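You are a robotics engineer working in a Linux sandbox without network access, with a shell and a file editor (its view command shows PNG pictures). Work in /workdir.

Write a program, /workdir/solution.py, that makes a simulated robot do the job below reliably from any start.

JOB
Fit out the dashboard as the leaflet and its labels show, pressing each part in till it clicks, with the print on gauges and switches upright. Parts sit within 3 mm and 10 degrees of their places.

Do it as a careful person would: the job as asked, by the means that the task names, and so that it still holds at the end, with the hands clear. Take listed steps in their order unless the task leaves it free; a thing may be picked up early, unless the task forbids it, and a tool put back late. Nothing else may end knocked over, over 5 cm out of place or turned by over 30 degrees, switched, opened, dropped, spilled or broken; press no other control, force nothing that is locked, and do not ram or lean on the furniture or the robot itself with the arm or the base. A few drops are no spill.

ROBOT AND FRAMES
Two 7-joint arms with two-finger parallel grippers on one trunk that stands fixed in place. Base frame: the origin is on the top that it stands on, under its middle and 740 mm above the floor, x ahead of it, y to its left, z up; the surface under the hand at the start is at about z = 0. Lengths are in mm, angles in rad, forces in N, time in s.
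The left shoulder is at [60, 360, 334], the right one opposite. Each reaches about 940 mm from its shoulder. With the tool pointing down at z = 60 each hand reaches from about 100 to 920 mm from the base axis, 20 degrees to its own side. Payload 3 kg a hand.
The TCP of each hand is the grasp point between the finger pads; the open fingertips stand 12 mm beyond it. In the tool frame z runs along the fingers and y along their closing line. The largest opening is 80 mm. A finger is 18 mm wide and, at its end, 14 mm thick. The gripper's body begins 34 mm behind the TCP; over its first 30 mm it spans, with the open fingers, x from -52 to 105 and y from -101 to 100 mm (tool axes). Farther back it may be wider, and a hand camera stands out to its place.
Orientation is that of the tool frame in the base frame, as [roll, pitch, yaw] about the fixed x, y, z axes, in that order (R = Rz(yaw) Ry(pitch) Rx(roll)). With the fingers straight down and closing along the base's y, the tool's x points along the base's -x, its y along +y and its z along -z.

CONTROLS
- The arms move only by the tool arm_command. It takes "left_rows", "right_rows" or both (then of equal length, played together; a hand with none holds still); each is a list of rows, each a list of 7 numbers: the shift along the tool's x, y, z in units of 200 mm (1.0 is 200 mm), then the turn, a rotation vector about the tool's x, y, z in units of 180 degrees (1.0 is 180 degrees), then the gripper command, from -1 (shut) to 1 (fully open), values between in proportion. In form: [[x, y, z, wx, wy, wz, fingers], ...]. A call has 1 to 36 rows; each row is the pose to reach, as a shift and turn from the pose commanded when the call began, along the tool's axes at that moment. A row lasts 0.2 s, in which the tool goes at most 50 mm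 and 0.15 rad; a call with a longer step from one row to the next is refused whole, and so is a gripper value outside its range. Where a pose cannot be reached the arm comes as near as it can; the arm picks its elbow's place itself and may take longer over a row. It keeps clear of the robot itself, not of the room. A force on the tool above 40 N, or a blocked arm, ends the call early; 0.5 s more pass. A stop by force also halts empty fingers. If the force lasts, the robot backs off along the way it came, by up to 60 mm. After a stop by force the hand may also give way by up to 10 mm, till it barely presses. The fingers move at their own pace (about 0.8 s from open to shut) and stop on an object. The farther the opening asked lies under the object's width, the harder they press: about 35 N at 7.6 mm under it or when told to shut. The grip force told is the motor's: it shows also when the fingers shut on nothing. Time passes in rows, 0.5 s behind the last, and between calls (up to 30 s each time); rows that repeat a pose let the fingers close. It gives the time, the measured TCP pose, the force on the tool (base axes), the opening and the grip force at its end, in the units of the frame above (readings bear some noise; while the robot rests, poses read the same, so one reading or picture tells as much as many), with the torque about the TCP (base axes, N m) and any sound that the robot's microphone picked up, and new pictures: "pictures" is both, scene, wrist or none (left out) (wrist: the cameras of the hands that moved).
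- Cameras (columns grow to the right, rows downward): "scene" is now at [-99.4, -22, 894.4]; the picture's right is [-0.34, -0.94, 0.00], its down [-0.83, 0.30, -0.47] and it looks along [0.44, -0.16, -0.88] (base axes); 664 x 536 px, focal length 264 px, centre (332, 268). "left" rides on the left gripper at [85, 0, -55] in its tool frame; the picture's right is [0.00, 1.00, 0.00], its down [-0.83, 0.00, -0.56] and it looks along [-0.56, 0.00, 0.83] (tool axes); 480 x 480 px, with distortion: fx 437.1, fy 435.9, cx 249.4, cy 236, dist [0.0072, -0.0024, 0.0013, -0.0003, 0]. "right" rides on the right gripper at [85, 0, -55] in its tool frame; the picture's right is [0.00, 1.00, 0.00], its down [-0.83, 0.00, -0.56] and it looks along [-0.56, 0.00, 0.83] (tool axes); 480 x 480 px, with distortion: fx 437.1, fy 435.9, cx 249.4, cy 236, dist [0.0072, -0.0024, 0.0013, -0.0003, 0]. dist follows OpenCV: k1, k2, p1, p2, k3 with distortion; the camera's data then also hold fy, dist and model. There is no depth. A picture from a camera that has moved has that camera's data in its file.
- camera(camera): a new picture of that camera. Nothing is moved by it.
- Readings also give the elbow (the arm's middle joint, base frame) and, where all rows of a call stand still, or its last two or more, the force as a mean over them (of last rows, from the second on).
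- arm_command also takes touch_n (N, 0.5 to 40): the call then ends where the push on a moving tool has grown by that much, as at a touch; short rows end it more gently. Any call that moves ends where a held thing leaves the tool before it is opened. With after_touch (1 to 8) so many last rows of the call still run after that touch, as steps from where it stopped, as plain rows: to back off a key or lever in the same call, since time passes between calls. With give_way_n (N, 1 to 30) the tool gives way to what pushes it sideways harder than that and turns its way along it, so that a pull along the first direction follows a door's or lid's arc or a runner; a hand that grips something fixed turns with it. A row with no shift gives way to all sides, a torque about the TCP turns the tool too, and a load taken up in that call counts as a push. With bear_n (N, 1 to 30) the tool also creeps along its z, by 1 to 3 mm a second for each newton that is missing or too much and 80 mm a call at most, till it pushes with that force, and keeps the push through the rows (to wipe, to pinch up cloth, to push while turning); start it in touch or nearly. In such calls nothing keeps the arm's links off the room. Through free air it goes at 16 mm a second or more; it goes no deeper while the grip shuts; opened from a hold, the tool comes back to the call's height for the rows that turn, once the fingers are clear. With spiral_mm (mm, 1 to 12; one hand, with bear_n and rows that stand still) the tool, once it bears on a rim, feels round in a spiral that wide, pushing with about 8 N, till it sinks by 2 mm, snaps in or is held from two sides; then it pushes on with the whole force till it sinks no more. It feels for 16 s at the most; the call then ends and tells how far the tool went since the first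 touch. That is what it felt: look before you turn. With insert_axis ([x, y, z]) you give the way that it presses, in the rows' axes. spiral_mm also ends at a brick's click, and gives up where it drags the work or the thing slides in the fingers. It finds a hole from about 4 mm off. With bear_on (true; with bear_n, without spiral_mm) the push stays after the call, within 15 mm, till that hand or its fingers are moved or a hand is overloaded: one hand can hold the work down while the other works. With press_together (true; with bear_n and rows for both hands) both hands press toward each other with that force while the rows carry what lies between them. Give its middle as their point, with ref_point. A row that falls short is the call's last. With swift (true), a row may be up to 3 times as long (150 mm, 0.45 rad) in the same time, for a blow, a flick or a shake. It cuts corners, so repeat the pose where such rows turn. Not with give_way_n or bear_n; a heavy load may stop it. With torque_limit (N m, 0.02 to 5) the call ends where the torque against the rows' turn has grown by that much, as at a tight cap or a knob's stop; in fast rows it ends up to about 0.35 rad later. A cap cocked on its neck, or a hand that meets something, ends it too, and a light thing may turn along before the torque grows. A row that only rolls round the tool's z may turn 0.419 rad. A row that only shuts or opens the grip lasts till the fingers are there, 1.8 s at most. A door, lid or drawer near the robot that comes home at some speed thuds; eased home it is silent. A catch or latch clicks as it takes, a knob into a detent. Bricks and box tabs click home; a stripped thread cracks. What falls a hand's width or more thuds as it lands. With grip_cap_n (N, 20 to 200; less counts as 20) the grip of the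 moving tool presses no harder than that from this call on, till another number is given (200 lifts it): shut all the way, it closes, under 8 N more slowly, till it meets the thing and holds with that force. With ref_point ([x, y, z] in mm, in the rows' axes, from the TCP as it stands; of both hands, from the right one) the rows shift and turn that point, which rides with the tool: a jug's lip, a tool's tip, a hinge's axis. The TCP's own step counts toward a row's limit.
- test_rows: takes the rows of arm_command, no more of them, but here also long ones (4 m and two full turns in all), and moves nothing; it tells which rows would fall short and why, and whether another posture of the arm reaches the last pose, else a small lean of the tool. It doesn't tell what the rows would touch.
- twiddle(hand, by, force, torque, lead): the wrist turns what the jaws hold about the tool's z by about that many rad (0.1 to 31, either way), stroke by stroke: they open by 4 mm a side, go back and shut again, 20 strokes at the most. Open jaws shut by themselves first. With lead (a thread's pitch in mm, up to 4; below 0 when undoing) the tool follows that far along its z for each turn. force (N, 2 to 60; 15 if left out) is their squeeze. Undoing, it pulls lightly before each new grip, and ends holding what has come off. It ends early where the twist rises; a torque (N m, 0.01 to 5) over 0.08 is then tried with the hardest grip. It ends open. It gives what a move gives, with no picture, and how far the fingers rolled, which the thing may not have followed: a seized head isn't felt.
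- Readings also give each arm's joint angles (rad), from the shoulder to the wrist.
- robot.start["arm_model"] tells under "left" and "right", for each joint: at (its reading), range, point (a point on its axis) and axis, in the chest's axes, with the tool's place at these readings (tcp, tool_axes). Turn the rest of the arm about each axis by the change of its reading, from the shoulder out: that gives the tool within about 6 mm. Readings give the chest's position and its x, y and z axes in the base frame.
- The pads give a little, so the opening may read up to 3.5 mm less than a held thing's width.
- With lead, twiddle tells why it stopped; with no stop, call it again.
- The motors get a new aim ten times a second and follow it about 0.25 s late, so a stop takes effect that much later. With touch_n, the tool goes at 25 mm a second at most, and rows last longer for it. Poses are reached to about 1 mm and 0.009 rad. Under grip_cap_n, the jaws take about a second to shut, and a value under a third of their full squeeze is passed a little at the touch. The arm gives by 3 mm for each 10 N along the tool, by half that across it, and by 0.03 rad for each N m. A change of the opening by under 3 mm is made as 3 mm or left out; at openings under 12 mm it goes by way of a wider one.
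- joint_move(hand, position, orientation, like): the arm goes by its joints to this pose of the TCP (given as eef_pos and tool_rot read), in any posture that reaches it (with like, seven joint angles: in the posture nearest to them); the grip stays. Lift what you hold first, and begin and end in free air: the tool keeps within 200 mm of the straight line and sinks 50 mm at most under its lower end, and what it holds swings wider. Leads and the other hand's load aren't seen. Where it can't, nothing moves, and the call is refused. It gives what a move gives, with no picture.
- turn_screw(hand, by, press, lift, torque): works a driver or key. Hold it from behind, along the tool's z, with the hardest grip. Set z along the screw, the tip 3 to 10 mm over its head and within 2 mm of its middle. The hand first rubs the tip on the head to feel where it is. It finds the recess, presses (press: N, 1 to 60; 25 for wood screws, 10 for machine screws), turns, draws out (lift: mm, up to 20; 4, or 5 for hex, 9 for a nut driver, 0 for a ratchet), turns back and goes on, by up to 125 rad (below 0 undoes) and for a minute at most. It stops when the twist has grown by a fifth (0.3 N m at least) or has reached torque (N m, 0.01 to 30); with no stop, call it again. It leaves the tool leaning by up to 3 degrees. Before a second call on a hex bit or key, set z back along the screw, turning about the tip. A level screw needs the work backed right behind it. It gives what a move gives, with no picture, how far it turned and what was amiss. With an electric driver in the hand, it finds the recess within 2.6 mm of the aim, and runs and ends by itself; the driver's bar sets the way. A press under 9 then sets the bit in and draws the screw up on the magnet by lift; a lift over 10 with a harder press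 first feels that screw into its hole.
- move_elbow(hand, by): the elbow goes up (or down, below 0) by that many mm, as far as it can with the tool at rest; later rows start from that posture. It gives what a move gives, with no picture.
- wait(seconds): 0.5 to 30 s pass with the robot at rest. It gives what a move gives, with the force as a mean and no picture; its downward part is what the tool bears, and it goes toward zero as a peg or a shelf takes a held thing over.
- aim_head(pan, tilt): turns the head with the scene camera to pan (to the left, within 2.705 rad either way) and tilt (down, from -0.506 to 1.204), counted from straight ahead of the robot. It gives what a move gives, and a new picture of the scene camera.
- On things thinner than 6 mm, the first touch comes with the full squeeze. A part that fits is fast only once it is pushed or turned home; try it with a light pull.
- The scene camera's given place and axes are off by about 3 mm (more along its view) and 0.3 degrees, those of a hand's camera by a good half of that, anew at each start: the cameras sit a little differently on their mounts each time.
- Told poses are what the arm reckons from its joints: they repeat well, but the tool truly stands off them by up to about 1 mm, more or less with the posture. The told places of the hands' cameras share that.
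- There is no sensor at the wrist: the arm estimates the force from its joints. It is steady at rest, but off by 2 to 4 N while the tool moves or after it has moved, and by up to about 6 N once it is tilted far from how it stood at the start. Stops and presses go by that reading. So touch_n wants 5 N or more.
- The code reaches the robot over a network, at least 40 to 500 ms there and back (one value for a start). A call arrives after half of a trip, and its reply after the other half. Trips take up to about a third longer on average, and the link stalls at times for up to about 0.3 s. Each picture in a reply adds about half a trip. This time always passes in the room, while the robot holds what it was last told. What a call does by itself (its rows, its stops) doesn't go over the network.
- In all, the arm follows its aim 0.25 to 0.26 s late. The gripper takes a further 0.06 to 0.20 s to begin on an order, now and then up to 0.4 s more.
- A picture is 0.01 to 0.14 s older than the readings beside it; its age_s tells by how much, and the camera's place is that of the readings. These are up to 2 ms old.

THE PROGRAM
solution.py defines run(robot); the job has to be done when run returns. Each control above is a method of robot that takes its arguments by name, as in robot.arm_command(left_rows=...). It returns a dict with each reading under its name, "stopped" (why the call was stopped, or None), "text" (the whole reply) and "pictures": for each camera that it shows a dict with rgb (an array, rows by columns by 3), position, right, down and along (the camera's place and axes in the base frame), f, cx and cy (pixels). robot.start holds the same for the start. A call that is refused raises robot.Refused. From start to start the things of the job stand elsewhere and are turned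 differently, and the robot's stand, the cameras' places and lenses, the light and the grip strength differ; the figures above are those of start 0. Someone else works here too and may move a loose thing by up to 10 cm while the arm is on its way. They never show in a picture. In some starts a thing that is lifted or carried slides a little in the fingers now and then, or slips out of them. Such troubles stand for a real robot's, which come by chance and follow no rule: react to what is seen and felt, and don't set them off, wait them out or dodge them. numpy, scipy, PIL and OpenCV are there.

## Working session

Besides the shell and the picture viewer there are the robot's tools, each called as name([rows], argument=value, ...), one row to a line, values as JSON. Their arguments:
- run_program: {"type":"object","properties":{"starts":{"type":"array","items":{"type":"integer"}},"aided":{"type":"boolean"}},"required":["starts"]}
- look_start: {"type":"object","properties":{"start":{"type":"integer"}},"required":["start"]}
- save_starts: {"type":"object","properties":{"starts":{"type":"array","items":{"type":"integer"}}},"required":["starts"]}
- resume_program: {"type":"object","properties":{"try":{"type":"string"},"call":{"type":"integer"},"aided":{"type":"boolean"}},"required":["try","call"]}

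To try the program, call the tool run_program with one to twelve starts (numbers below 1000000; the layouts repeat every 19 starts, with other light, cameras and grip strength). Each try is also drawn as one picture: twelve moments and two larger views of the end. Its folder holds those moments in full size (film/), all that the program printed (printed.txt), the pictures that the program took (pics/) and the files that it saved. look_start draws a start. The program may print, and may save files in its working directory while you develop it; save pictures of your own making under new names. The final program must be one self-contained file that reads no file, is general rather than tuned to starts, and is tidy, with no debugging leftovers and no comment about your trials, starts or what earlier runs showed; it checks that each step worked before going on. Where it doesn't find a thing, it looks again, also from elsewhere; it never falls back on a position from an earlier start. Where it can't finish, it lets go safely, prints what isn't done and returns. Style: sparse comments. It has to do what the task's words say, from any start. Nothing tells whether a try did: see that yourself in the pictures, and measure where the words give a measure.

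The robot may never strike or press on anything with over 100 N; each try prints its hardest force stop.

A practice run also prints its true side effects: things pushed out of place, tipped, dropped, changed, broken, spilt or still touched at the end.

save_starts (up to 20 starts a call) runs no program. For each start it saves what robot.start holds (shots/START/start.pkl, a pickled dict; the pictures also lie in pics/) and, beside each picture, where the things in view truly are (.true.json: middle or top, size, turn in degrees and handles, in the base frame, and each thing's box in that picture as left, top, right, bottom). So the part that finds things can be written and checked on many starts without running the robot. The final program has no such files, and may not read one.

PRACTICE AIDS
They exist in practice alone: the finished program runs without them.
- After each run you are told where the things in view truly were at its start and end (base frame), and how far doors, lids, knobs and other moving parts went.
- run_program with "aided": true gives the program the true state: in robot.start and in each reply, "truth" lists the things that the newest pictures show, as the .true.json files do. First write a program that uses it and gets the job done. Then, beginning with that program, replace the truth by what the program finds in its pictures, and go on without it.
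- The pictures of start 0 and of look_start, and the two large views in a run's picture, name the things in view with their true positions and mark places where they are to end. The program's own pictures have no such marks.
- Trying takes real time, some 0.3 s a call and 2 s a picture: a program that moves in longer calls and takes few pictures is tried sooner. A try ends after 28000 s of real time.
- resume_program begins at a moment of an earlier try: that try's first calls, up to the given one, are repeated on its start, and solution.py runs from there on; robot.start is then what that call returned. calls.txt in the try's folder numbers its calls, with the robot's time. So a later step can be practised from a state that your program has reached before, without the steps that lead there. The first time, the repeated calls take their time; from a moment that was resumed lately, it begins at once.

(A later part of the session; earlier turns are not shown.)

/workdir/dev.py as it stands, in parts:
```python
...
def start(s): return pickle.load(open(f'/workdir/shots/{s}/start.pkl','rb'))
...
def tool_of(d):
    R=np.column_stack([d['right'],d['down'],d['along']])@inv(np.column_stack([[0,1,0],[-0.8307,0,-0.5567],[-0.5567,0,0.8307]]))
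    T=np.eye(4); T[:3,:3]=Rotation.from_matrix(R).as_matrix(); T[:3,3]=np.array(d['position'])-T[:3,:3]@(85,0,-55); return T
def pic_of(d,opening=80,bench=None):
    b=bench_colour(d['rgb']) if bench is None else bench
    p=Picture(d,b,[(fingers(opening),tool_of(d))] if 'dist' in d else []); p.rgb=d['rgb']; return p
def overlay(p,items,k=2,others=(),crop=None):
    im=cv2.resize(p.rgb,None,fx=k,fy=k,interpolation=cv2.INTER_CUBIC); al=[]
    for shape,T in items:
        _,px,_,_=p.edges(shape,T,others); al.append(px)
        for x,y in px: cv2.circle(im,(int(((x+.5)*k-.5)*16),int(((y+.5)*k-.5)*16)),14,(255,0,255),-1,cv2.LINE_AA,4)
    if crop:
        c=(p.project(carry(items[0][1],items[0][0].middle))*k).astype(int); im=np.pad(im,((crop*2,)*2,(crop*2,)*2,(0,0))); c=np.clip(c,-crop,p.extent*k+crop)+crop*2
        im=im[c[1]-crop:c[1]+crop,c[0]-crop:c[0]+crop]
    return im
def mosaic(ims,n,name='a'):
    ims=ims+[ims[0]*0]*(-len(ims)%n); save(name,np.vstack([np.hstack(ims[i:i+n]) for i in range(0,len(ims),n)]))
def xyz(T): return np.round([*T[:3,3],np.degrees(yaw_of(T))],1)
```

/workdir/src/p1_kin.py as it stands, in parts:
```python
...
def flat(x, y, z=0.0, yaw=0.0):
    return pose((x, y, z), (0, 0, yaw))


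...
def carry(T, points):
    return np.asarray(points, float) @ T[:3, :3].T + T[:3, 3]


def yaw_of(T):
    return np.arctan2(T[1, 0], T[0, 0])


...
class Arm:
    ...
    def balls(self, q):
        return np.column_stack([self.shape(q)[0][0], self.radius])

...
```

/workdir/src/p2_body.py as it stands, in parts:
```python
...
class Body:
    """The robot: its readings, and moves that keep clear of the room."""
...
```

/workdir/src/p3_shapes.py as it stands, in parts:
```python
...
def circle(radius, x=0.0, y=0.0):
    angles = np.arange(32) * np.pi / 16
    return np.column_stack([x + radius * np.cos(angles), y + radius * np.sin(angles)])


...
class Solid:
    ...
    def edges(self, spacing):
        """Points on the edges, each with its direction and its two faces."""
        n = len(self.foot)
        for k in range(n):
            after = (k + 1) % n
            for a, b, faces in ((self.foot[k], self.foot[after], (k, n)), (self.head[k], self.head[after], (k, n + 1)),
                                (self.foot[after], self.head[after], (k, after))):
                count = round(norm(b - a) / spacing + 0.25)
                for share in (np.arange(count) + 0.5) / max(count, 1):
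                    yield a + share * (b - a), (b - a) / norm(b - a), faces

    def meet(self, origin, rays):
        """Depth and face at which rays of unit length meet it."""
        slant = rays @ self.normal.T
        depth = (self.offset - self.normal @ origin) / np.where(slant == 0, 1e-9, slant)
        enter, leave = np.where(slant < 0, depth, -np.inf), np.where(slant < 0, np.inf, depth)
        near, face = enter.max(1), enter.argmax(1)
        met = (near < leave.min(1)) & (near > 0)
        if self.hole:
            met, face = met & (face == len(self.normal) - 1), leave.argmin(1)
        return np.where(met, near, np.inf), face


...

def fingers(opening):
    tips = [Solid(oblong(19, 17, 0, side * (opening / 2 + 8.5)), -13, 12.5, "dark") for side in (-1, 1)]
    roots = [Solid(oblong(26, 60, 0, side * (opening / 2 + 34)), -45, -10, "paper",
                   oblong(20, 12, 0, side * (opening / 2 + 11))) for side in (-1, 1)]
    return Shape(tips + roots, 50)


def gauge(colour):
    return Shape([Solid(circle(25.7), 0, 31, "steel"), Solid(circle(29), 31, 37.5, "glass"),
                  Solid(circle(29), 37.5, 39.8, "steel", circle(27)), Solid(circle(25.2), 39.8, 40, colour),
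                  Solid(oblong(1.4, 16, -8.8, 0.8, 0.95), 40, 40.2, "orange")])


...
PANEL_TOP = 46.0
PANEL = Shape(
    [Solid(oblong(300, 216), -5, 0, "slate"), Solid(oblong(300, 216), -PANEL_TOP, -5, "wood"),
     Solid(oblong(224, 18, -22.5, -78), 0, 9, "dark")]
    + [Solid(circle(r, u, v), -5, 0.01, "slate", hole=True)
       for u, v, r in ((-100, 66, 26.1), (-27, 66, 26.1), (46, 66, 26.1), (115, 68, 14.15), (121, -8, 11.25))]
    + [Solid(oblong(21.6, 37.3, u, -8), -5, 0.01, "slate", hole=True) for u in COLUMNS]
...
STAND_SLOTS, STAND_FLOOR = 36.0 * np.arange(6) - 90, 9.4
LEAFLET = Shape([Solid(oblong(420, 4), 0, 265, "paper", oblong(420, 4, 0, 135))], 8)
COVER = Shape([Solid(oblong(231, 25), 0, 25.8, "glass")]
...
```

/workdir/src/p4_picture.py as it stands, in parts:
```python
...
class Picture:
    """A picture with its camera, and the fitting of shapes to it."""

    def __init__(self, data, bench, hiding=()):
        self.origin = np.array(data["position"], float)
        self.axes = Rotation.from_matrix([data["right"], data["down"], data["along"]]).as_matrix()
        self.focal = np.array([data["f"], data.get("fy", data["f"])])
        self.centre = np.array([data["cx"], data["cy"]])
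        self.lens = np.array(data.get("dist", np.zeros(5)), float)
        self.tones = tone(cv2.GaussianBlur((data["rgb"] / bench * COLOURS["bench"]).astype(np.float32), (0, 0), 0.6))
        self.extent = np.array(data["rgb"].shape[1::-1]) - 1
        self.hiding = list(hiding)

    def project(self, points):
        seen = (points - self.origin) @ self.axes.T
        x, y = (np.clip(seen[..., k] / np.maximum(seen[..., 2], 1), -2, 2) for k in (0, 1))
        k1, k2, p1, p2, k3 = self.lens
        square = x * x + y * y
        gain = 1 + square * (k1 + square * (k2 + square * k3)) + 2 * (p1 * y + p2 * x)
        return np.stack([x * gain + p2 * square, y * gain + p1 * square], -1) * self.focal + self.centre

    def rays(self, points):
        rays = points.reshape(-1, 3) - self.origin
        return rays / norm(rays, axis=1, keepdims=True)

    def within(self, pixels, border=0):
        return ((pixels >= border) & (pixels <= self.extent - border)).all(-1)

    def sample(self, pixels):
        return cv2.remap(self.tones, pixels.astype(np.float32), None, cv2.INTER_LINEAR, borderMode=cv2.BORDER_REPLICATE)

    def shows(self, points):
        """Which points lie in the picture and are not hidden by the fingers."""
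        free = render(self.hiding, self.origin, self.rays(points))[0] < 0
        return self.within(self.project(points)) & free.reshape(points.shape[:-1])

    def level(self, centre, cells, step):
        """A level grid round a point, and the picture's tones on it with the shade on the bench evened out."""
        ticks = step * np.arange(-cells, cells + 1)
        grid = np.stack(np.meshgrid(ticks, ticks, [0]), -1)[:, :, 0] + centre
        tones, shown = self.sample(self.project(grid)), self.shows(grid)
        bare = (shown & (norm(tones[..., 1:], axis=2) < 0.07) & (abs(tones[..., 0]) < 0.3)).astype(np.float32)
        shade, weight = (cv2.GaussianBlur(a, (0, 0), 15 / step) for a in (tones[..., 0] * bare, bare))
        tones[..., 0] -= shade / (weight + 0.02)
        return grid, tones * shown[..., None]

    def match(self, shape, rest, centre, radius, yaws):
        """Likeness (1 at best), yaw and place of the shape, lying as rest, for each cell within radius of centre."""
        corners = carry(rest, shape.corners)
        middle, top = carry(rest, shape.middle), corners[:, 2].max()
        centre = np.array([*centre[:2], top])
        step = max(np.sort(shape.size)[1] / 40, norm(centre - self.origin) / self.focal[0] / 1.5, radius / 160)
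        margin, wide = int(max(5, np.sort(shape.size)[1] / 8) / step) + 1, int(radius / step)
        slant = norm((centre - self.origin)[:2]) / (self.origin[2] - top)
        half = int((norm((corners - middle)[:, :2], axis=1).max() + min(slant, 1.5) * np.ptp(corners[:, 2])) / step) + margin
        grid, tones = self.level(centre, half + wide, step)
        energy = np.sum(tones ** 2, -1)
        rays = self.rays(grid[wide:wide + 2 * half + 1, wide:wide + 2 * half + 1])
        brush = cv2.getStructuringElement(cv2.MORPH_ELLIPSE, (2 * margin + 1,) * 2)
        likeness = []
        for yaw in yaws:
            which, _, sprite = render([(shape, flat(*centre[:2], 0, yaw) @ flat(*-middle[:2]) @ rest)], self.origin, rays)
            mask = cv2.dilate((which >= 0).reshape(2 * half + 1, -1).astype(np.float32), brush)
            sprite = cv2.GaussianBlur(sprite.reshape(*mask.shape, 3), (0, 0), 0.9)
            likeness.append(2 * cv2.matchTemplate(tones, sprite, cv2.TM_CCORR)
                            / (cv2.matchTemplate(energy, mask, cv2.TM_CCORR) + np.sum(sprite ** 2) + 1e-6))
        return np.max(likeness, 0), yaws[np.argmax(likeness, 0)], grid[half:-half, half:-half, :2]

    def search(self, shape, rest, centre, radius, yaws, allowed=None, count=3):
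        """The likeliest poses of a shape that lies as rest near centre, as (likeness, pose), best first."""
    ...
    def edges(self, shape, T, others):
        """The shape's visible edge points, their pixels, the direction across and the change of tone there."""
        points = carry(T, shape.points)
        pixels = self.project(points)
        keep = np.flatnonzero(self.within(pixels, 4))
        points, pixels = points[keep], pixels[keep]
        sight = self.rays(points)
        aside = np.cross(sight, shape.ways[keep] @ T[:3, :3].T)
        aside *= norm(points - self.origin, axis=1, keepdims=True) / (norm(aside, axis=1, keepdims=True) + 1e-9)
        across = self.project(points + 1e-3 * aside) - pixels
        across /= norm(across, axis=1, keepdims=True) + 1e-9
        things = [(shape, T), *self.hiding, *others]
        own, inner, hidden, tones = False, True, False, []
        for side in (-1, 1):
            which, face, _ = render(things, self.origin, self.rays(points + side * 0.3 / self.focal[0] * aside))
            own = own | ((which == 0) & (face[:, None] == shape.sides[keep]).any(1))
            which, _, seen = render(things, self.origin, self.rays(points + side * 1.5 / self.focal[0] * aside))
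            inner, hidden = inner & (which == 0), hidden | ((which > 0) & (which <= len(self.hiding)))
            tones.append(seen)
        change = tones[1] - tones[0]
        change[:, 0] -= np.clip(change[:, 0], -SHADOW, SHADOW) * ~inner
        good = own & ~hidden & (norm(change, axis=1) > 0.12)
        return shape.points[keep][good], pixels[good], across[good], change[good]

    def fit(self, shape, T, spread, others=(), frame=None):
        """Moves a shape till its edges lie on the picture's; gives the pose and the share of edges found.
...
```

View /workdir/v/a.png

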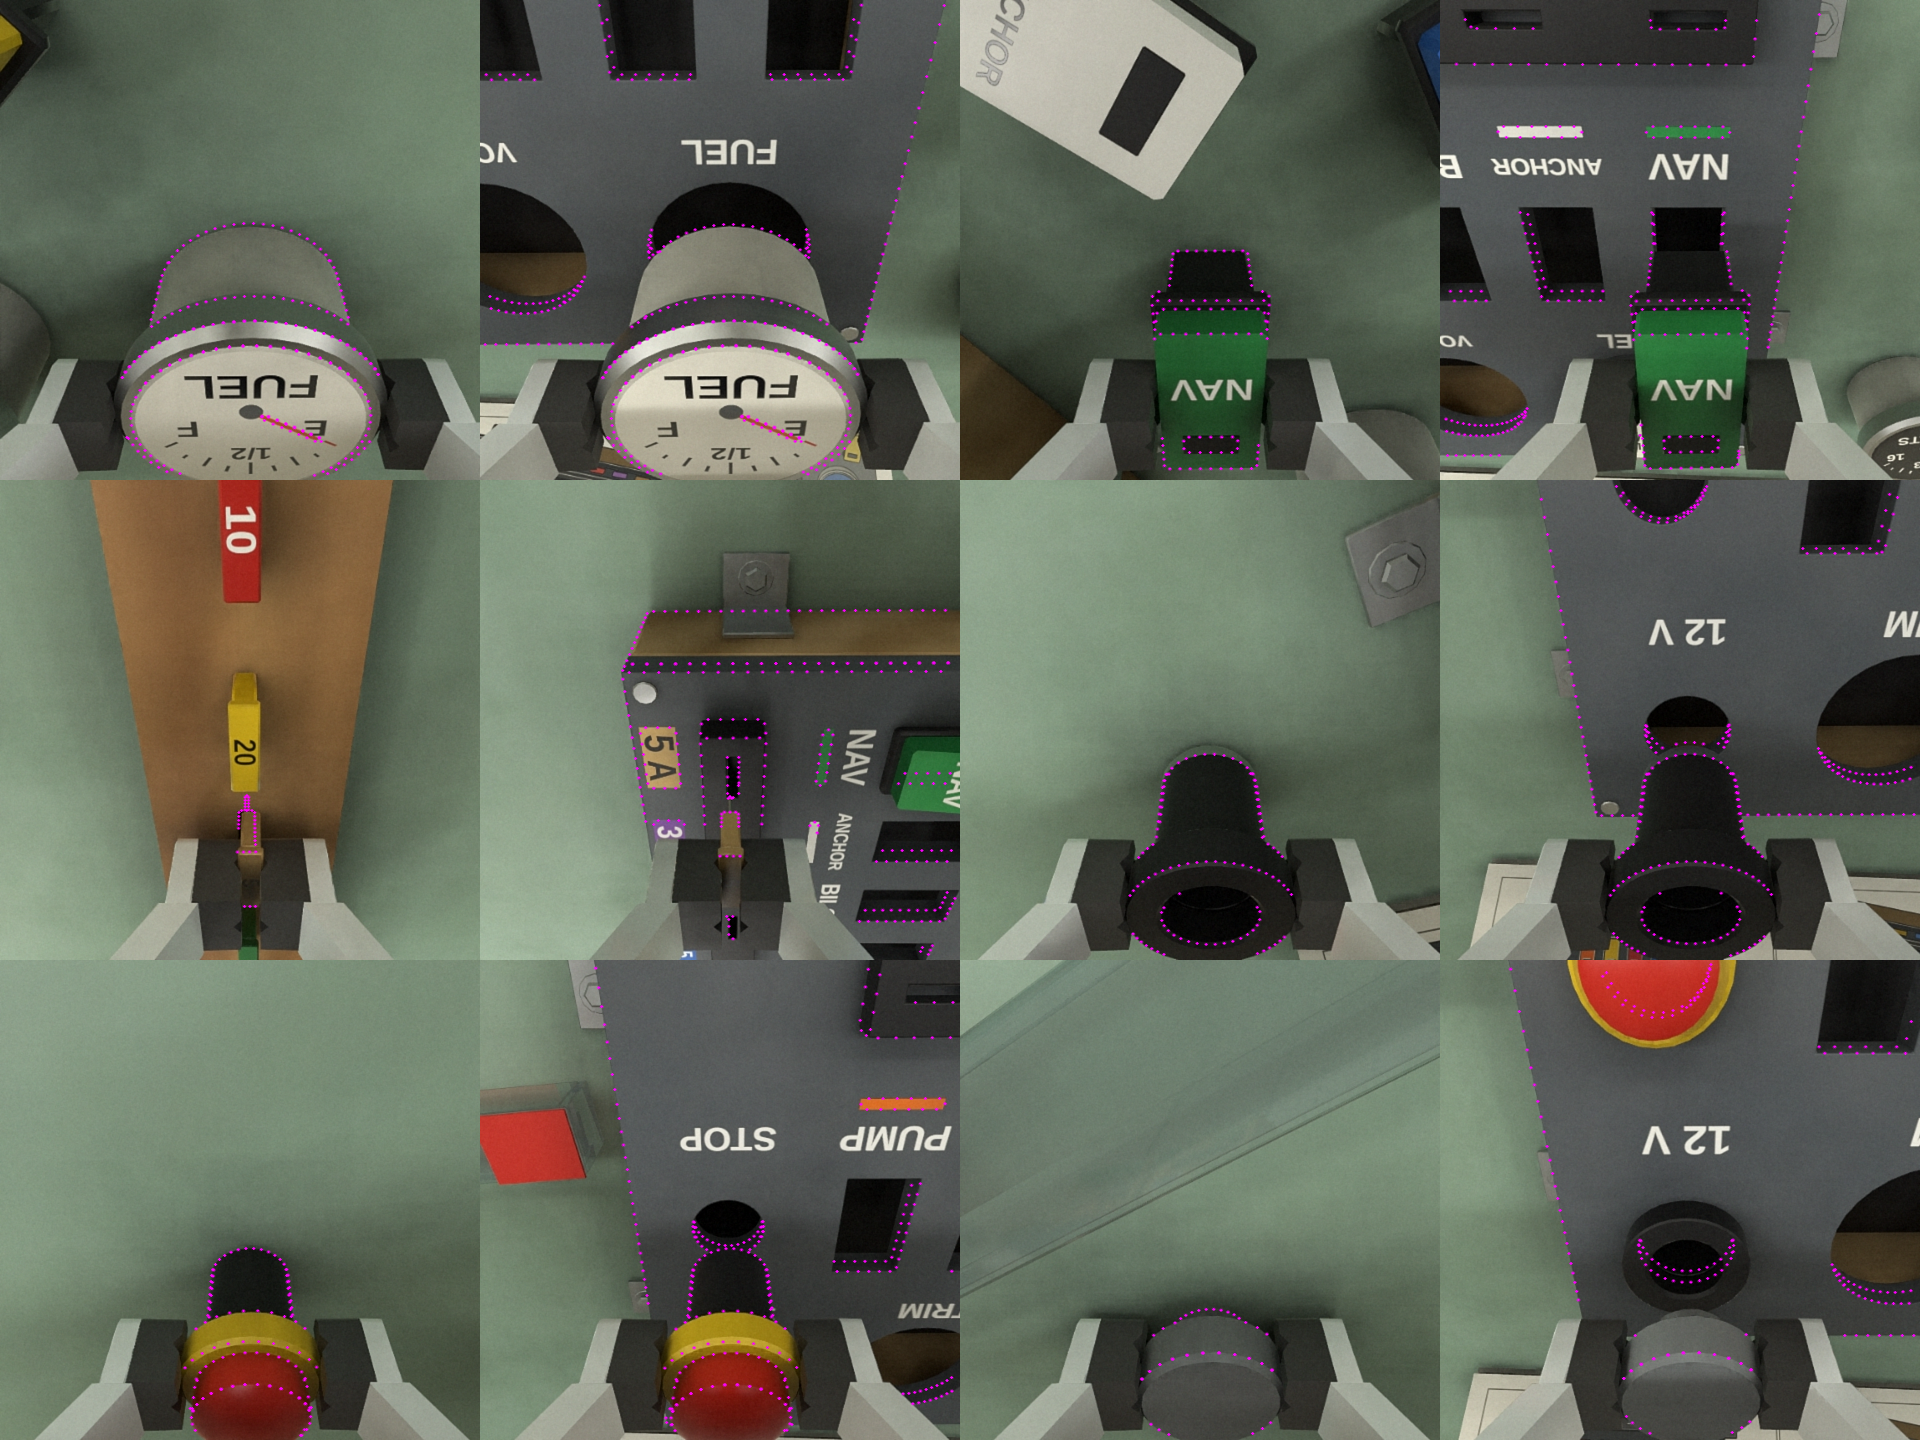

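```bash
cd /workdir && python - <<'EOF'
s=open('src/p3_shapes.py').read()
s=s.replace("""            for a, b, faces in ((self.foot[k], self.foot[after], (k, n)), (self.head[k], self.head[after], (k, n + 1)),
""","""            for a, b, faces in ((self.foot[k], self.foot[after], (k, n)),
                                (self.head[k], self.head[after], (k, n if self.hole else n + 1)),
""")
s=s.replace('''    def meet(self''','''    def gap(self, points):
        outside = points @ self.normal.T - self.offset
        side, end = outside[:, :-2].max(1), outside[:, -2:].max(1)
        return np.where((side > 0) & (end > 0), np.hypot(side, end), np.maximum(side, end))

    def meet(self''')
a=s.index('def fingers'); b=s.index('def gauge')
s=s[:a]+'''def clearance(balls, things):
    """Least distance from the balls to the (shape, pose) pairs."""
    least = np.inf
    for shape, T in things:
        centres = carry(inv(T), balls[:, :3])
        if (norm(centres - shape.middle, axis=1) - balls[:, 3]).min() < shape.radius + 30:
            least = min(least, *((s.gap(centres) - balls[:, 3]).min() for s in shape.solids if not s.hole))
    return least


def finger_outlines(opening):
    """Corners of convex pieces that cover the fingers, in the tool frame."""
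    tip = [(x, y, z) for x in (-9.5, 9.5) for y, z in ((0, -13), (0, 12.5), (16, 12.5), (20, -13))]
    root = [(x, y, z) for x in (-12, 12) for y, z in ((4, -10), (20, -10), (4, -40), (70, -40))]
    return [(np.array(piece) + (0, opening / 2, 0)) * (1, side, 1) for piece in (tip, root) for side in (-1, 1)]


'''+s[b:]
open('src/p3_shapes.py','w').write(s)

s=open('src/p4_picture.py').read()
s=s.replace("def __init__(self, data, bench, hiding=()):","def __init__(self, data, bench):")
s=s.replace("""        self.extent = np.array(data["rgb"].shape[1::-1]) - 1
        self.hiding = list(hiding)
""","""        self.clear = np.ones(data["rgb"].shape[:2], np.uint8)
        self.clear[[0, 1, -2, -1]] = self.clear[:, [0, 1, -2, -1]] = 0

    def hide(self, corners):
        cv2.fillConvexPoly(self.clear, cv2.convexHull(self.project(corners).astype(np.int32)), 0)

    def hide_balls(self, balls):
        for ball in balls[(balls[:, :3] - self.origin) @ self.axes[2] > 1.5 * balls[:, 3]]:
            across = np.linalg.svd(self.rays(ball[:3]))[2][1:]
            self.hide(ball[:3] + circle(ball[3]) @ across)
""")
a=s.index('    def within'); b=s.index('    def sample')
s=s[:a]+s[b:]
a=s.index('    def shows'); b=s.index('    def level')
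s=s[:a]+'''    def shows(self, points):
        x, y = np.moveaxis(np.clip(np.rint(self.project(points)), 0, np.array(self.clear.shape[::-1]) - 1).astype(int), -1, 0)
        return self.clear[y, x] > 0

'''+s[b:]
s=s.replace("return grid, tones * shown[..., None]","return grid, tones * shown[..., None], shown.astype(np.float32)")
s=s.replace("grid, tones = self.level","grid, tones, shown = self.level")
s=s.replace("""            likeness.append(2 * cv2.matchTemplate(tones, sprite, cv2.TM_CCORR)
                            / (cv2.matchTemplate(energy, mask, cv2.TM_CCORR) + np.sum(sprite ** 2) + 1e-6))
""","""            common, there, own = (cv2.matchTemplate(a, b, cv2.TM_CCORR) for a, b in (
                (tones, sprite), (energy, mask), (0.2 + 0.8 * shown, np.sum(sprite ** 2, -1))))
            likeness.append(2 * common / (there + own + 1e-3))
""")
s=s.replace("np.sort(shape.size)[1] / 40,","np.sort(shape.size)[1] / 36, shape.radius / 60,")
s=s.replace("""        pixels = self.project(points)
        keep = np.flatnonzero(self.within(pixels, 4))
        points, pixels = points[keep], pixels[keep]
""","""        keep = np.flatnonzero(self.shows(points))
        points, pixels = points[keep], self.project(points[keep])
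""").replace("[(shape, T), *self.hiding, *others]","[(shape, T), *others]").replace("own, inner, hidden, tones = False, True, False, []","own, inner, tones = False, True, []").replace("inner, hidden = inner & (which == 0), hidden | ((which > 0) & (which <= len(self.hiding)))","inner = inner & (which == 0)").replace("own & ~hidden &","own &")
open('src/p4_picture.py','w').write(s)
s=open('dev.py').read()
s=s.replace("p=Picture(d,b,[(fingers(opening),tool_of(d))] if 'dist' in d else []); p.rgb=d['rgb']; return p","""p=Picture(d,b); p.rgb=d['rgb']
    if 'dist' in d:
        for c in finger_outlines(opening): p.hide(carry(tool_of(d),c))
    return p""").replace("p.extent*k","np.array(p.clear.shape[::-1])*k")
s+='''class Fake:
    class Refused(Exception): pass
    def __init__(s,st): s.start=st
def truth(s):
    d={}
    for f in glob.glob(f'/workdir/shots/{s}/pics/*.true.json'):
        for t in json.load(open(f)).get('things',[]): d[(t['name'],tuple(t['centre']))]=t
    return list(d.values())
'''
open('dev.py','w').write(s)
EOF
cat > t8.py <<'EOF'
from dev import *
ims=[]; I=np.eye(4)
for s in map(int,sys.argv[1:]):
    st=start(s); b=Body(Fake(st)); p=pic_of(st['pictures']['scene'])
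    for h in HANDS: p.hide_balls(b.balls(h))
    p.hide_balls(MAST_BALLS)
    t=time.time()
    r=p.search(PANEL,flat(0,0,PANEL_TOP),np.array([450,0.]),520,np.arange(0,6.28,np.pi/24)); t1=time.time()
    P,q=p.fit(PANEL,r[0][1],np.array([8,8,1,0,0,.06]))
    print(s,[round(float(a[0]),2) for a in r],xyz(r[0][1]),xyz(P),'%.2f %.1fs'%(q,t1-t),end=' | ')
    r=p.search(LEAFLET,I,carry(P,(0,270,0))[:2],170,yaw_of(P)+np.arange(-.5,.51,.05)); L=r[0][1]
    L1,q=p.fit(LEAFLET,L,np.array([15,15,1,0,0,.06]),[(PANEL,P)])
    print([round(float(a[0]),2) for a in r],xyz(inv(P)@L),xyz(inv(P)@L1),'%.2f %.1fs'%(q,time.time()-t1),[(carry(inv(P),t['centre']),round(t['yaw']-np.degrees(yaw_of(P)))) for t in truth(s) if 'leaf' in t['name']])
    im=overlay(p,[(PANEL,P),(LEAFLET,L1)],1); im[p.clear==0]//=2; ims.append(im[30:430,130:530])
mosaic(ims,5)
EOF
python t8.py $(seq 0 19)
```

```text
0 [0.92, 0.68, 0.57] [ 456. -306.   46.  -45.] [ 455.3 -306.9   46.   -44.9] 0.87 1.1s | [0.51, 0.47, 0.47] [ 17.4 192.1 -46.   -2.9] [ 11.1 207.5 -45.8  -5.2] 0.48 0.8s []
1 [0.94, 0.66, 0.58] [ 456. -300.   46.  -45.] [ 455.1 -301.    45.9  -44.6] 0.91 1.1s | [0.44, 0.35, 0.34] [ 90.7 203.2 -45.9 -11.5] [ 92.9 213.4 -45.8 -13.2] 0.56 0.8s []
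2 [0.94, 0.67, 0.56] [ 444. -306.   46.  -45.] [ 442.3 -305.4   45.8  -45. ] 0.90 1.1s | [0.5, 0.44, 0.4] [-64.7 146.6 -45.8  11.5] [-38.7 169.6 -45.7  11. ] 0.54 0.8s []
3 [0.91, 0.69, 0.6] [ 456. -294.   46.  -45.] [ 456.9 -297.6   46.   -45. ] 0.91 1.1s | [0.49, 0.44, 0.44] [ 22.4 166.4 -46.    5.7] [ 40.5 181.3 -45.8   6. ] 0.54 0.7s []
4 [0.92, 0.66, 0.64] [ 456. -300.   46.  -45.] [ 456.9 -298.8   45.9  -44.9] 0.88 1.0s | [0.56, 0.44, 0.41] [ 99.2 156.3 -45.9  -8.6] [125.  144.  -45.9  -0.4] 0.52 0.7s []
5 [0.93, 0.65, 0.62] [ 456. -306.   46.  -45.] [ 457.4 -306.3   46.1  -45.1] 0.90 1.0s | [0.43, 0.39, 0.32] [244.8 249.9 -46.1  22.9] [231.5 238.8 -46.2  22. ] 0.23 0.7s []
6 [0.91, 0.66, 0.66] [ 450. -306.   46.  -45.] [ 447.3 -304.4   45.9  -44.9] 0.86 1.0s | [0.53, 0.45, 0.43] [-25.8 166.8 -45.9  -8.6] [-23.5 167.5 -45.8  -6.2] 0.53 0.7s []
7 [0.94, 0.69, 0.68] [ 456. -300.   46.  -45.] [ 457.5 -300.1   46.   -44.5] 0.89 1.0s | [0.5, 0.47, 0.46] [-24.1 213.2 -46.   -2.9] [-50.3 228.3 -46.   -7.5] 0.49 0.6s []
8 [0.94, 0.68, 0.61] [ 462. -300.   46.  -45.] [ 460.1 -299.    45.9  -44.4] 0.89 1.0s | [0.45, 0.43, 0.39] [-36.5 177.2 -45.9  22.9] [-33.5 192.3 -46.   23.1] 0.19 0.7s []
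9 [0.93, 0.69, 0.58] [ 456. -300.   46.  -45.] [ 453.3 -301.5   45.9  -44.6] 0.90 1.0s | [0.53, 0.45, 0.41] [-44.8 170.7 -45.9  20.1] [-27.5 190.8 -45.7  16.2] 0.49 0.6s [(array([-45.8, 282.6,  87.1]), 17)]
10 [0.92, 0.6, 0.55] [ 450. -294.   46.  -45.] [ 447.6 -293.4   45.9  -44.7] 0.92 1.0s | [0.46, 0.43, 0.42] [-26.2 176.6 -45.9  -0. ] [-14.6 204.1 -45.7  -2.4] 0.47 0.7s []
11 [0.92, 0.67, 0.55] [ 456. -294.   46.  -45.] [ 457.3 -296.5   46.   -44.8] 0.90 1.0s | [0.44, 0.41, 0.37] [  0.2 254.6 -46.   -0. ] [-27.3 263.7 -46.1  -0.6] 0.41 0.7s []
12 [0.91, 0.67, 0.58] [ 408.  258.   46. -135.] [ 410.8  258.    45.9 -135.1] 0.86 1.0s | [0.58, 0.55, 0.54] [ 88.5 239.  -45.9  -0. ] [117.9 238.2 -45.9  -2.1] 0.46 0.8s [(array([122.5, 329.8,  87.1]), -3)]
13 [0.94, 0.71, 0.61] [ 456. -300.   46.  -45.] [ 457.6 -300.    46.   -44.8] 0.89 1.1s | [0.42, 0.38] [-57.1 177.  -46.   22.9] [-57.9 176.6 -46.   23. ] 0.24 0.6s [(array([ 18.6, 312.8,  87. ]), 5)]
14 [0.92, 0.66, 0.6] [ 444. -300.   46.  -45.] [ 445.7 -298.2   45.8  -45. ] 0.93 1.1s | [0.43, 0.4, 0.35] [247.  242.9 -45.8  20.1] [229.1 226.  -46.   18. ] 0.32 0.8s []
15 [0.89, 0.66, 0.59] [ 450. -300.   46.  -45.] [ 448.8 -301.5   45.8  -44.7] 0.90 1.1s | [0.41, 0.4, 0.36] [ -8.7 176.6 -45.8  -2.9] [-46.9 198.1 -45.8 -10.6] 0.50 0.7s []
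16 [0.91, 0.65, 0.59] [ 450. -300.   46.  -45.] [ 452.5 -301.7   46.   -45. ] 0.89 1.1s | [0.47, 0.39, 0.33] [-58.1 148.3 -46.   17.2] [-62.5 147.3 -46.   19.9] 0.23 0.8s []
17 [0.93, 0.68, 0.61] [ 450. -294.   46.  -45.] [ 452.4 -294.3   46.   -44.8] 0.91 1.1s | [0.5, 0.48, 0.46] [ 39.9 218.1 -46.    2.9] [  0.9 228.7 -45.9  -1.8] 0.45 0.7s []
18 [0.93, 0.68, 0.56] [ 456. -300.   46.  -45.] [ 457.1 -301.2   46.   -44.8] 0.89 1.1s | [0.48, 0.42, 0.42] [-69.3 182.3 -46.   -5.7] [-84.  192.1 -45.8  -7.4] 0.52 0.7s []
19 [0.91, 0.69, 0.58] [ 450. -294.   46.  -45.] [ 451.9 -295.2   46.   -44.8] 0.90 1.1s | [0.45, 0.43, 0.41] [ 50.2 197.2 -46.    2.9] [ 13.7 207.5 -45.8  -5. ] 0.54 0.7s []
```

View /workdir/v/a.png

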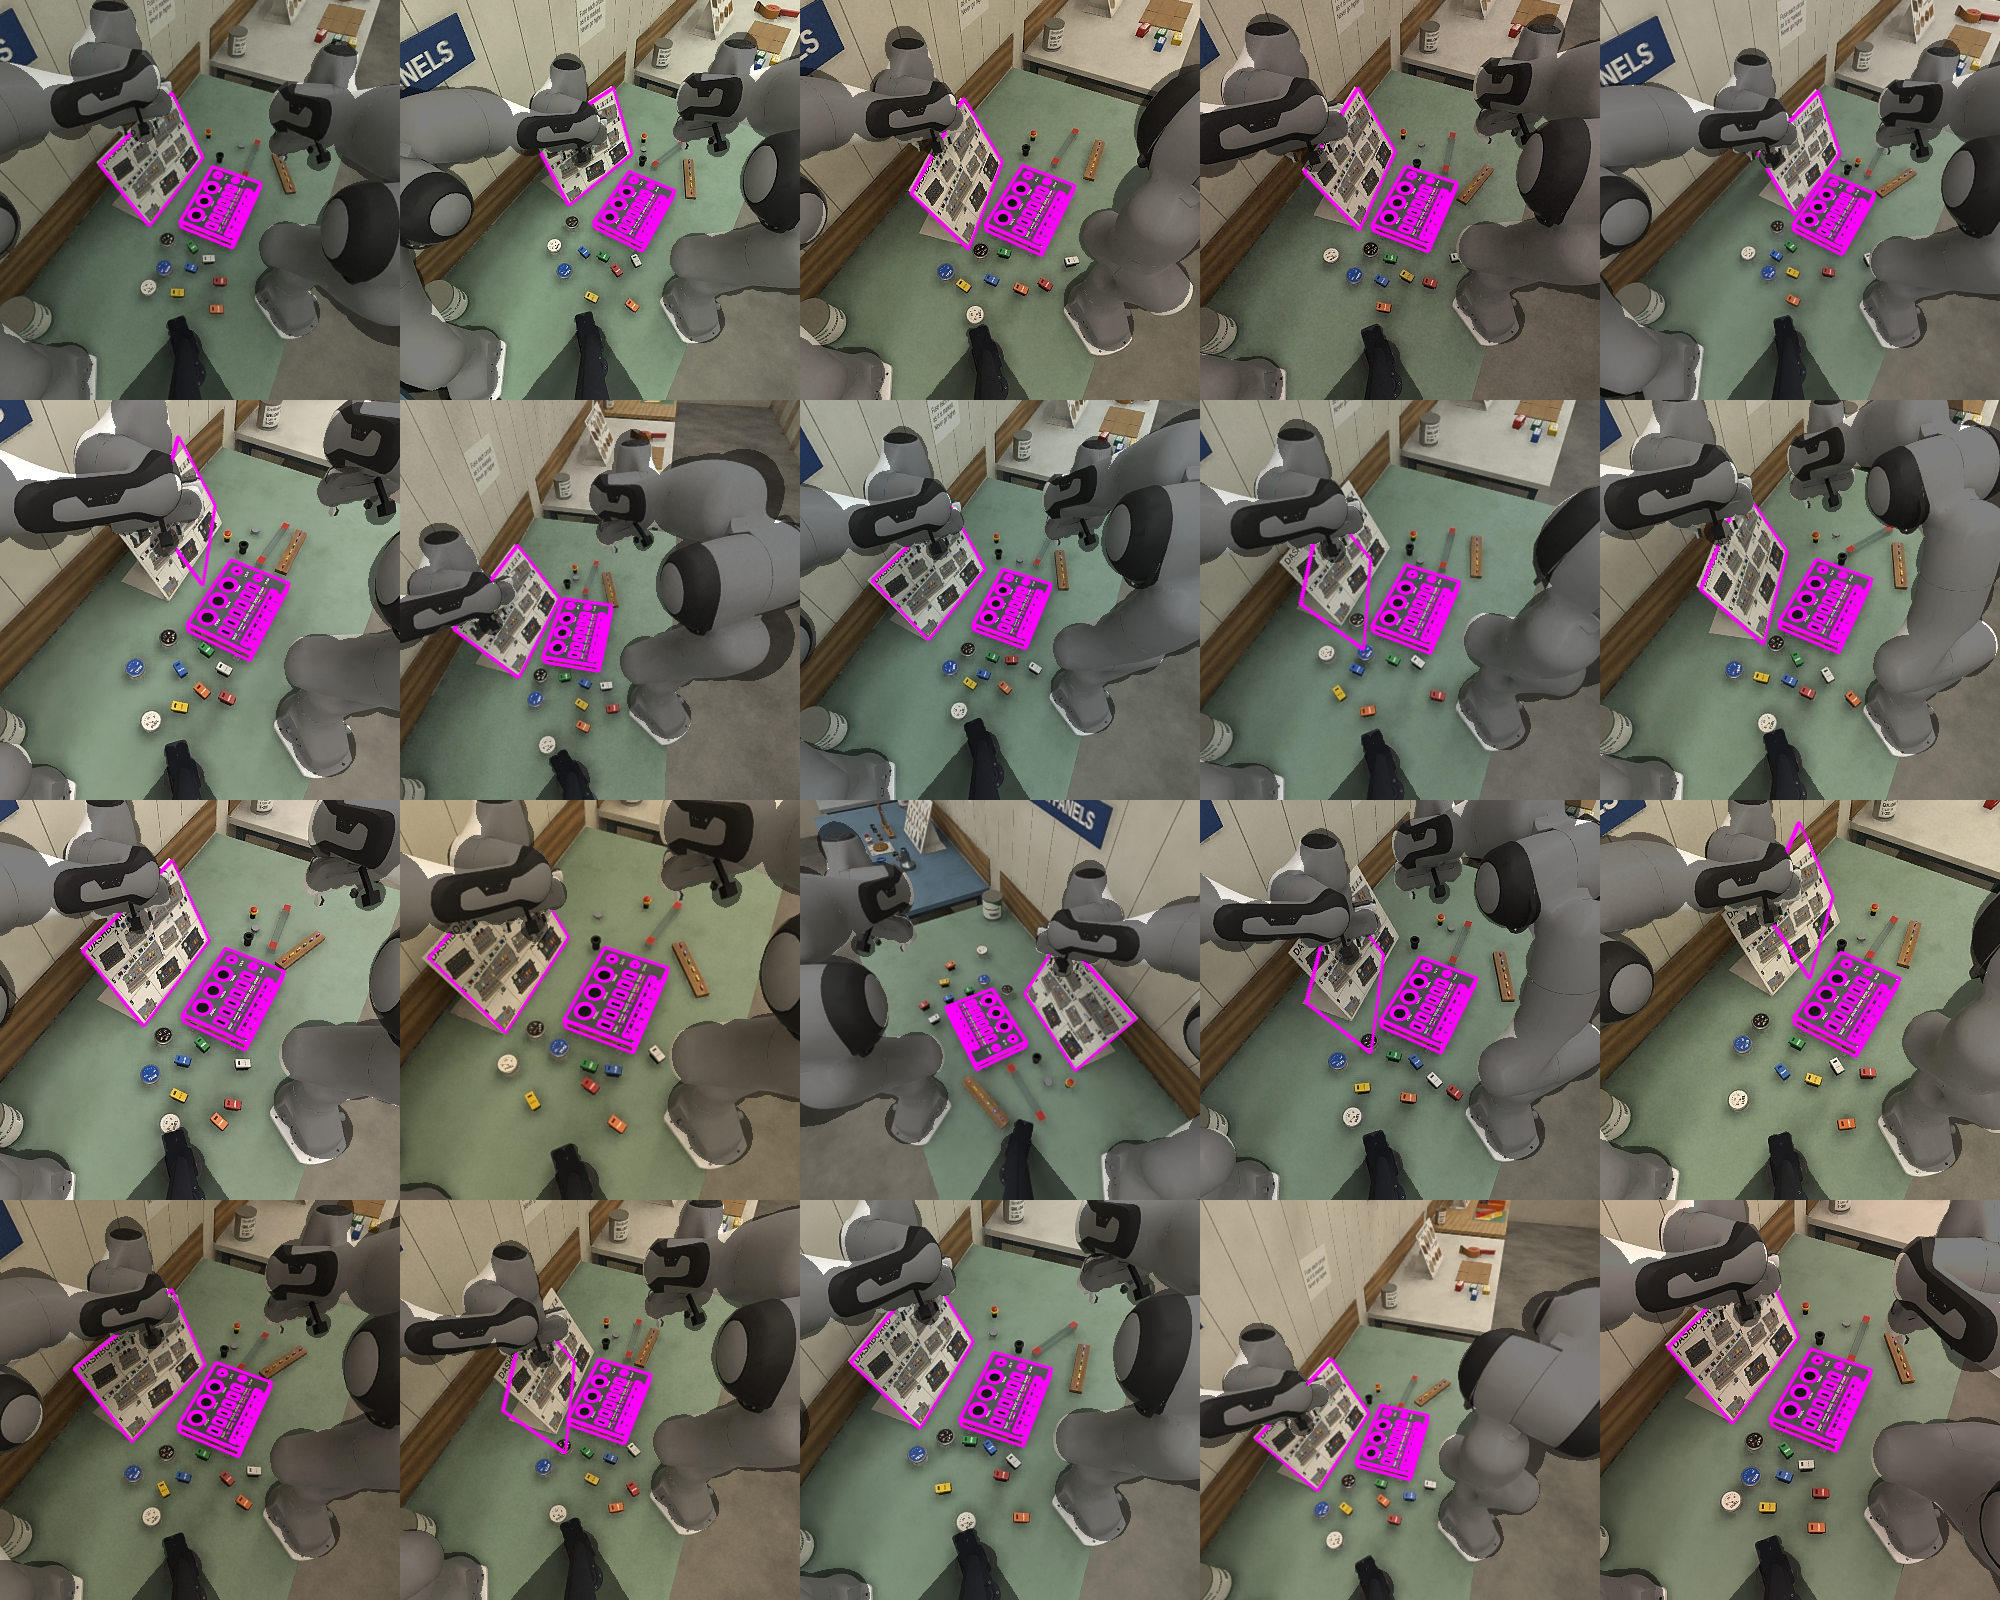

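```bash
cd /workdir && cat > t8.py <<'EOF'
from dev import *
ims=[]; I=np.eye(4); R={}
for s in map(int,sys.argv[1:]):
    st=start(s); b=Body(Fake(st)); p=pic_of(st['pictures']['scene'])
    for h in HANDS: p.hide_balls(b.balls(h))
    p.hide_balls(MAST_BALLS)
    r=p.search(PANEL,flat(0,0,PANEL_TOP),np.array([450,0.]),520,np.arange(0,6.28,np.pi/24),count=1); t1=time.time()
    P,q=p.fit(PANEL,r[0][1],np.array([8,8,1,0,0,.06]))
    F=[p.fit(LEAFLET,P@flat(u,v,-46,a),np.array([30,20,1,0,0,.07]),[(PANEL,P)]) for u in (-90,0,90) for v in (160,210,260) for a in (-.28,-.1,.1,.28)]
    F.sort(key=lambda f:-f[1]); L1=F[0][0]; R[s]=(P,L1)
    print(s,xyz(inv(P)@L1),[round(float(f[1]),2) for f in F if norm(f[0][:3,3]-L1[:3,3])<10][:8],[round(float(f[1]),2) for f in F if norm(f[0][:3,3]-L1[:3,3])>25][:1],'%.1fs'%(time.time()-t1),[(carry(inv(P)@inv(inv(P)@L1)@inv(P)@P,t['centre'])*0+carry(inv(L1),t['centre']),round(t['yaw']-np.degrees(yaw_of(L1)))) for t in truth(s) if 'leaf' in t['name']])
    im=overlay(p,[(LEAFLET,L1)],1); ims.append(im[30:330,150:450])
mosaic(ims,7); pickle.dump(R,open('pl.pkl','wb'))
EOF
sed -i 's/0, 265, "paper"/0, 265, "white"/' src/p3_shapes.py; python t8.py $(seq 0 37)
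```

```text
0 [  9.7 207.8 -45.9  -5.5] [0.55, 0.55, 0.54, 0.54, 0.54, 0.54, 0.54, 0.53] [0.39] 1.0s []
1 [ 93.8 213.9 -45.8 -13.1] [0.61, 0.61, 0.61, 0.61, 0.61, 0.61, 0.6, 0.6] [0.44] 0.9s []
2 [-37.2 170.3 -46.   11.1] [0.56, 0.56, 0.56, 0.56, 0.56, 0.55, 0.55, 0.55] [0.37] 1.0s []
3 [ 42.1 182.  -46.    6.1] [0.57, 0.57, 0.56, 0.56, 0.56, 0.56, 0.56, 0.56] [0.42] 1.0s []
4 [125.8 144.2 -45.9  -0.1] [0.53, 0.51, 0.51, 0.49, 0.26] [0.33] 0.9s []
5 [120.7 233.5 -45.8   1.3] [0.52, 0.51, 0.51, 0.51, 0.51, 0.51] [0.33] 1.0s []
6 [-22.8 167.6 -46.   -6.1] [0.55, 0.55, 0.55, 0.55, 0.55, 0.55, 0.55, 0.55] [0.4] 1.0s []
7 [-57.5 228.7 -45.8  -8.5] [0.56, 0.55, 0.55, 0.55, 0.54, 0.53, 0.52, 0.52] [0.4] 1.0s []
8 [ 29.  225.6 -45.9  -0.9] [0.52, 0.51, 0.51, 0.51, 0.51, 0.5, 0.5, 0.5] [0.35] 1.0s []
9 [-26.3 191.5 -45.9  16. ] [0.53, 0.53, 0.53, 0.53, 0.52, 0.52, 0.52, 0.52] [0.29] 1.1s [(array([  6.3,  93. , 133. ]), 1)]
10 [-14.3 204.3 -46.   -2.7] [0.49, 0.49, 0.49, 0.49, 0.49, 0.48, 0.48, 0.48] [0.33] 1.0s []
11 [-39.7 263.5 -45.8  -1.3] [0.48, 0.48, 0.47, 0.47, 0.47, 0.47, 0.47, 0.45] [0.45] 1.0s []
12 [119.7 238.  -45.9  -1.9] [0.48, 0.48, 0.47, 0.47, 0.47, 0.47, 0.47] [0.28] 1.0s [(array([ -0.2,  91.8, 133. ]), -1)]
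13 [ 25.7 227.7 -45.8   4.4] [0.53, 0.53, 0.53, 0.53, 0.53, 0.53, 0.53, 0.53] [0.37] 1.0s [(array([ -0.6,  85.4, 132.8]), 0)]
14 [105.6 214.4 -45.9  -3.8] [0.56, 0.56, 0.56, 0.56, 0.56, 0.56, 0.56, 0.56] [0.4] 1.0s []
15 [-46.5 198.5 -45.9 -10.4] [0.55, 0.55, 0.55, 0.55, 0.55, 0.55, 0.55, 0.54] [0.4] 1.0s []
16 [ -4.7 148.6 -46.    2.4] [0.54, 0.53, 0.53, 0.53, 0.53, 0.53, 0.53, 0.53] [0.41] 1.0s []
17 [ -1.6 228.5 -45.8  -2.3] [0.48, 0.48, 0.48, 0.48, 0.47, 0.47, 0.47, 0.47] [0.35] 1.0s []
18 [-83.2 192.1 -45.9  -7.3] [0.55, 0.55, 0.54, 0.54, 0.54, 0.54, 0.53, 0.53] [0.33] 1.0s []
19 [ 13.1 207.5 -45.8  -5.2] [0.53, 0.53, 0.53, 0.53, 0.53, 0.53, 0.53, 0.53] [0.38] 1.1s []
20 [ 93.3 214.5 -45.8 -13.1] [0.54, 0.54, 0.54, 0.53, 0.53, 0.53, 0.52, 0.52] [0.37] 1.0s []
21 [-39.5 171.4 -45.8  10.4] [0.5, 0.5, 0.49, 0.48, 0.48, 0.48, 0.48, 0.48] [0.33] 1.1s []
22 [ 41.  182.  -45.9   5.7] [0.54, 0.54, 0.54, 0.53, 0.53, 0.52, 0.52, 0.51] [0.34] 1.0s []
23 [125.1 144.9 -45.9  -0. ] [0.46, 0.46, 0.45, 0.41] [0.28] 1.1s []
24 [118.4 230.3 -45.8   1.2] [0.54, 0.54, 0.54, 0.54, 0.53, 0.52, 0.51] [0.45] 1.0s []
25 [-23.1 168.3 -46.   -6. ] [0.54, 0.53, 0.53, 0.53, 0.53, 0.52, 0.52, 0.52] [0.38] 1.1s []
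26 [-58.8 226.9 -45.8  -8.5] [0.56, 0.55, 0.55, 0.55, 0.54, 0.53, 0.53, 0.53] [0.31] 1.0s []
27 [ 29.  224.9 -45.9  -0.5] [0.55, 0.55, 0.55, 0.55, 0.55, 0.54, 0.54, 0.54] [0.36] 1.0s []
28 [-25.1 191.5 -45.9  16.1] [0.51, 0.51, 0.5, 0.5, 0.5, 0.5, 0.49, 0.48] [0.37] 1.0s [(array([ 10.4,  93.7, 133. ]), 1)]
29 [-16.6 203.9 -45.9  -3.1] [0.51, 0.51, 0.51, 0.51, 0.51, 0.51, 0.51, 0.51] [0.35] 1.1s []
30 [-36.7 261.2 -45.8  -1.1] [0.45, 0.45, 0.45, 0.45, 0.45, 0.45, 0.45, 0.45] [0.33] 1.0s []
31 [121.4 238.7 -45.9  -2. ] [0.4, 0.4, 0.39, 0.39] [0.35] 1.0s [(array([ -3.6,  95.7, 133. ]), -1)]
32 [ 23.7 224.  -45.9   4.3] [0.53, 0.53, 0.52, 0.52, 0.52, 0.52, 0.51] [0.45] 0.9s [(array([ 11.8, 100.7, 133. ]), 1)]
33 [104.2 215.  -45.8  -4.2] [0.54, 0.54, 0.54, 0.54, 0.54, 0.54, 0.54, 0.53] [0.35] 1.1s []
34 [-48.  199.6 -46.  -10.6] [0.49, 0.49, 0.49, 0.49, 0.49, 0.49, 0.48, 0.48] [0.35] 1.1s []
35 [ -3.1 148.8 -46.    2.5] [0.46, 0.45, 0.45, 0.44, 0.44, 0.44, 0.43, 0.43] [0.32] 1.1s []
36 [ -4.1 227.7 -45.8  -2.2] [0.45, 0.44, 0.44, 0.44, 0.44, 0.43, 0.43, 0.43] [0.35] 1.0s []
37 [-83.5 191.3 -46.   -7.2] [0.44, 0.44, 0.44, 0.44, 0.44, 0.43, 0.43, 0.43] [0.3] 1.2s []
```

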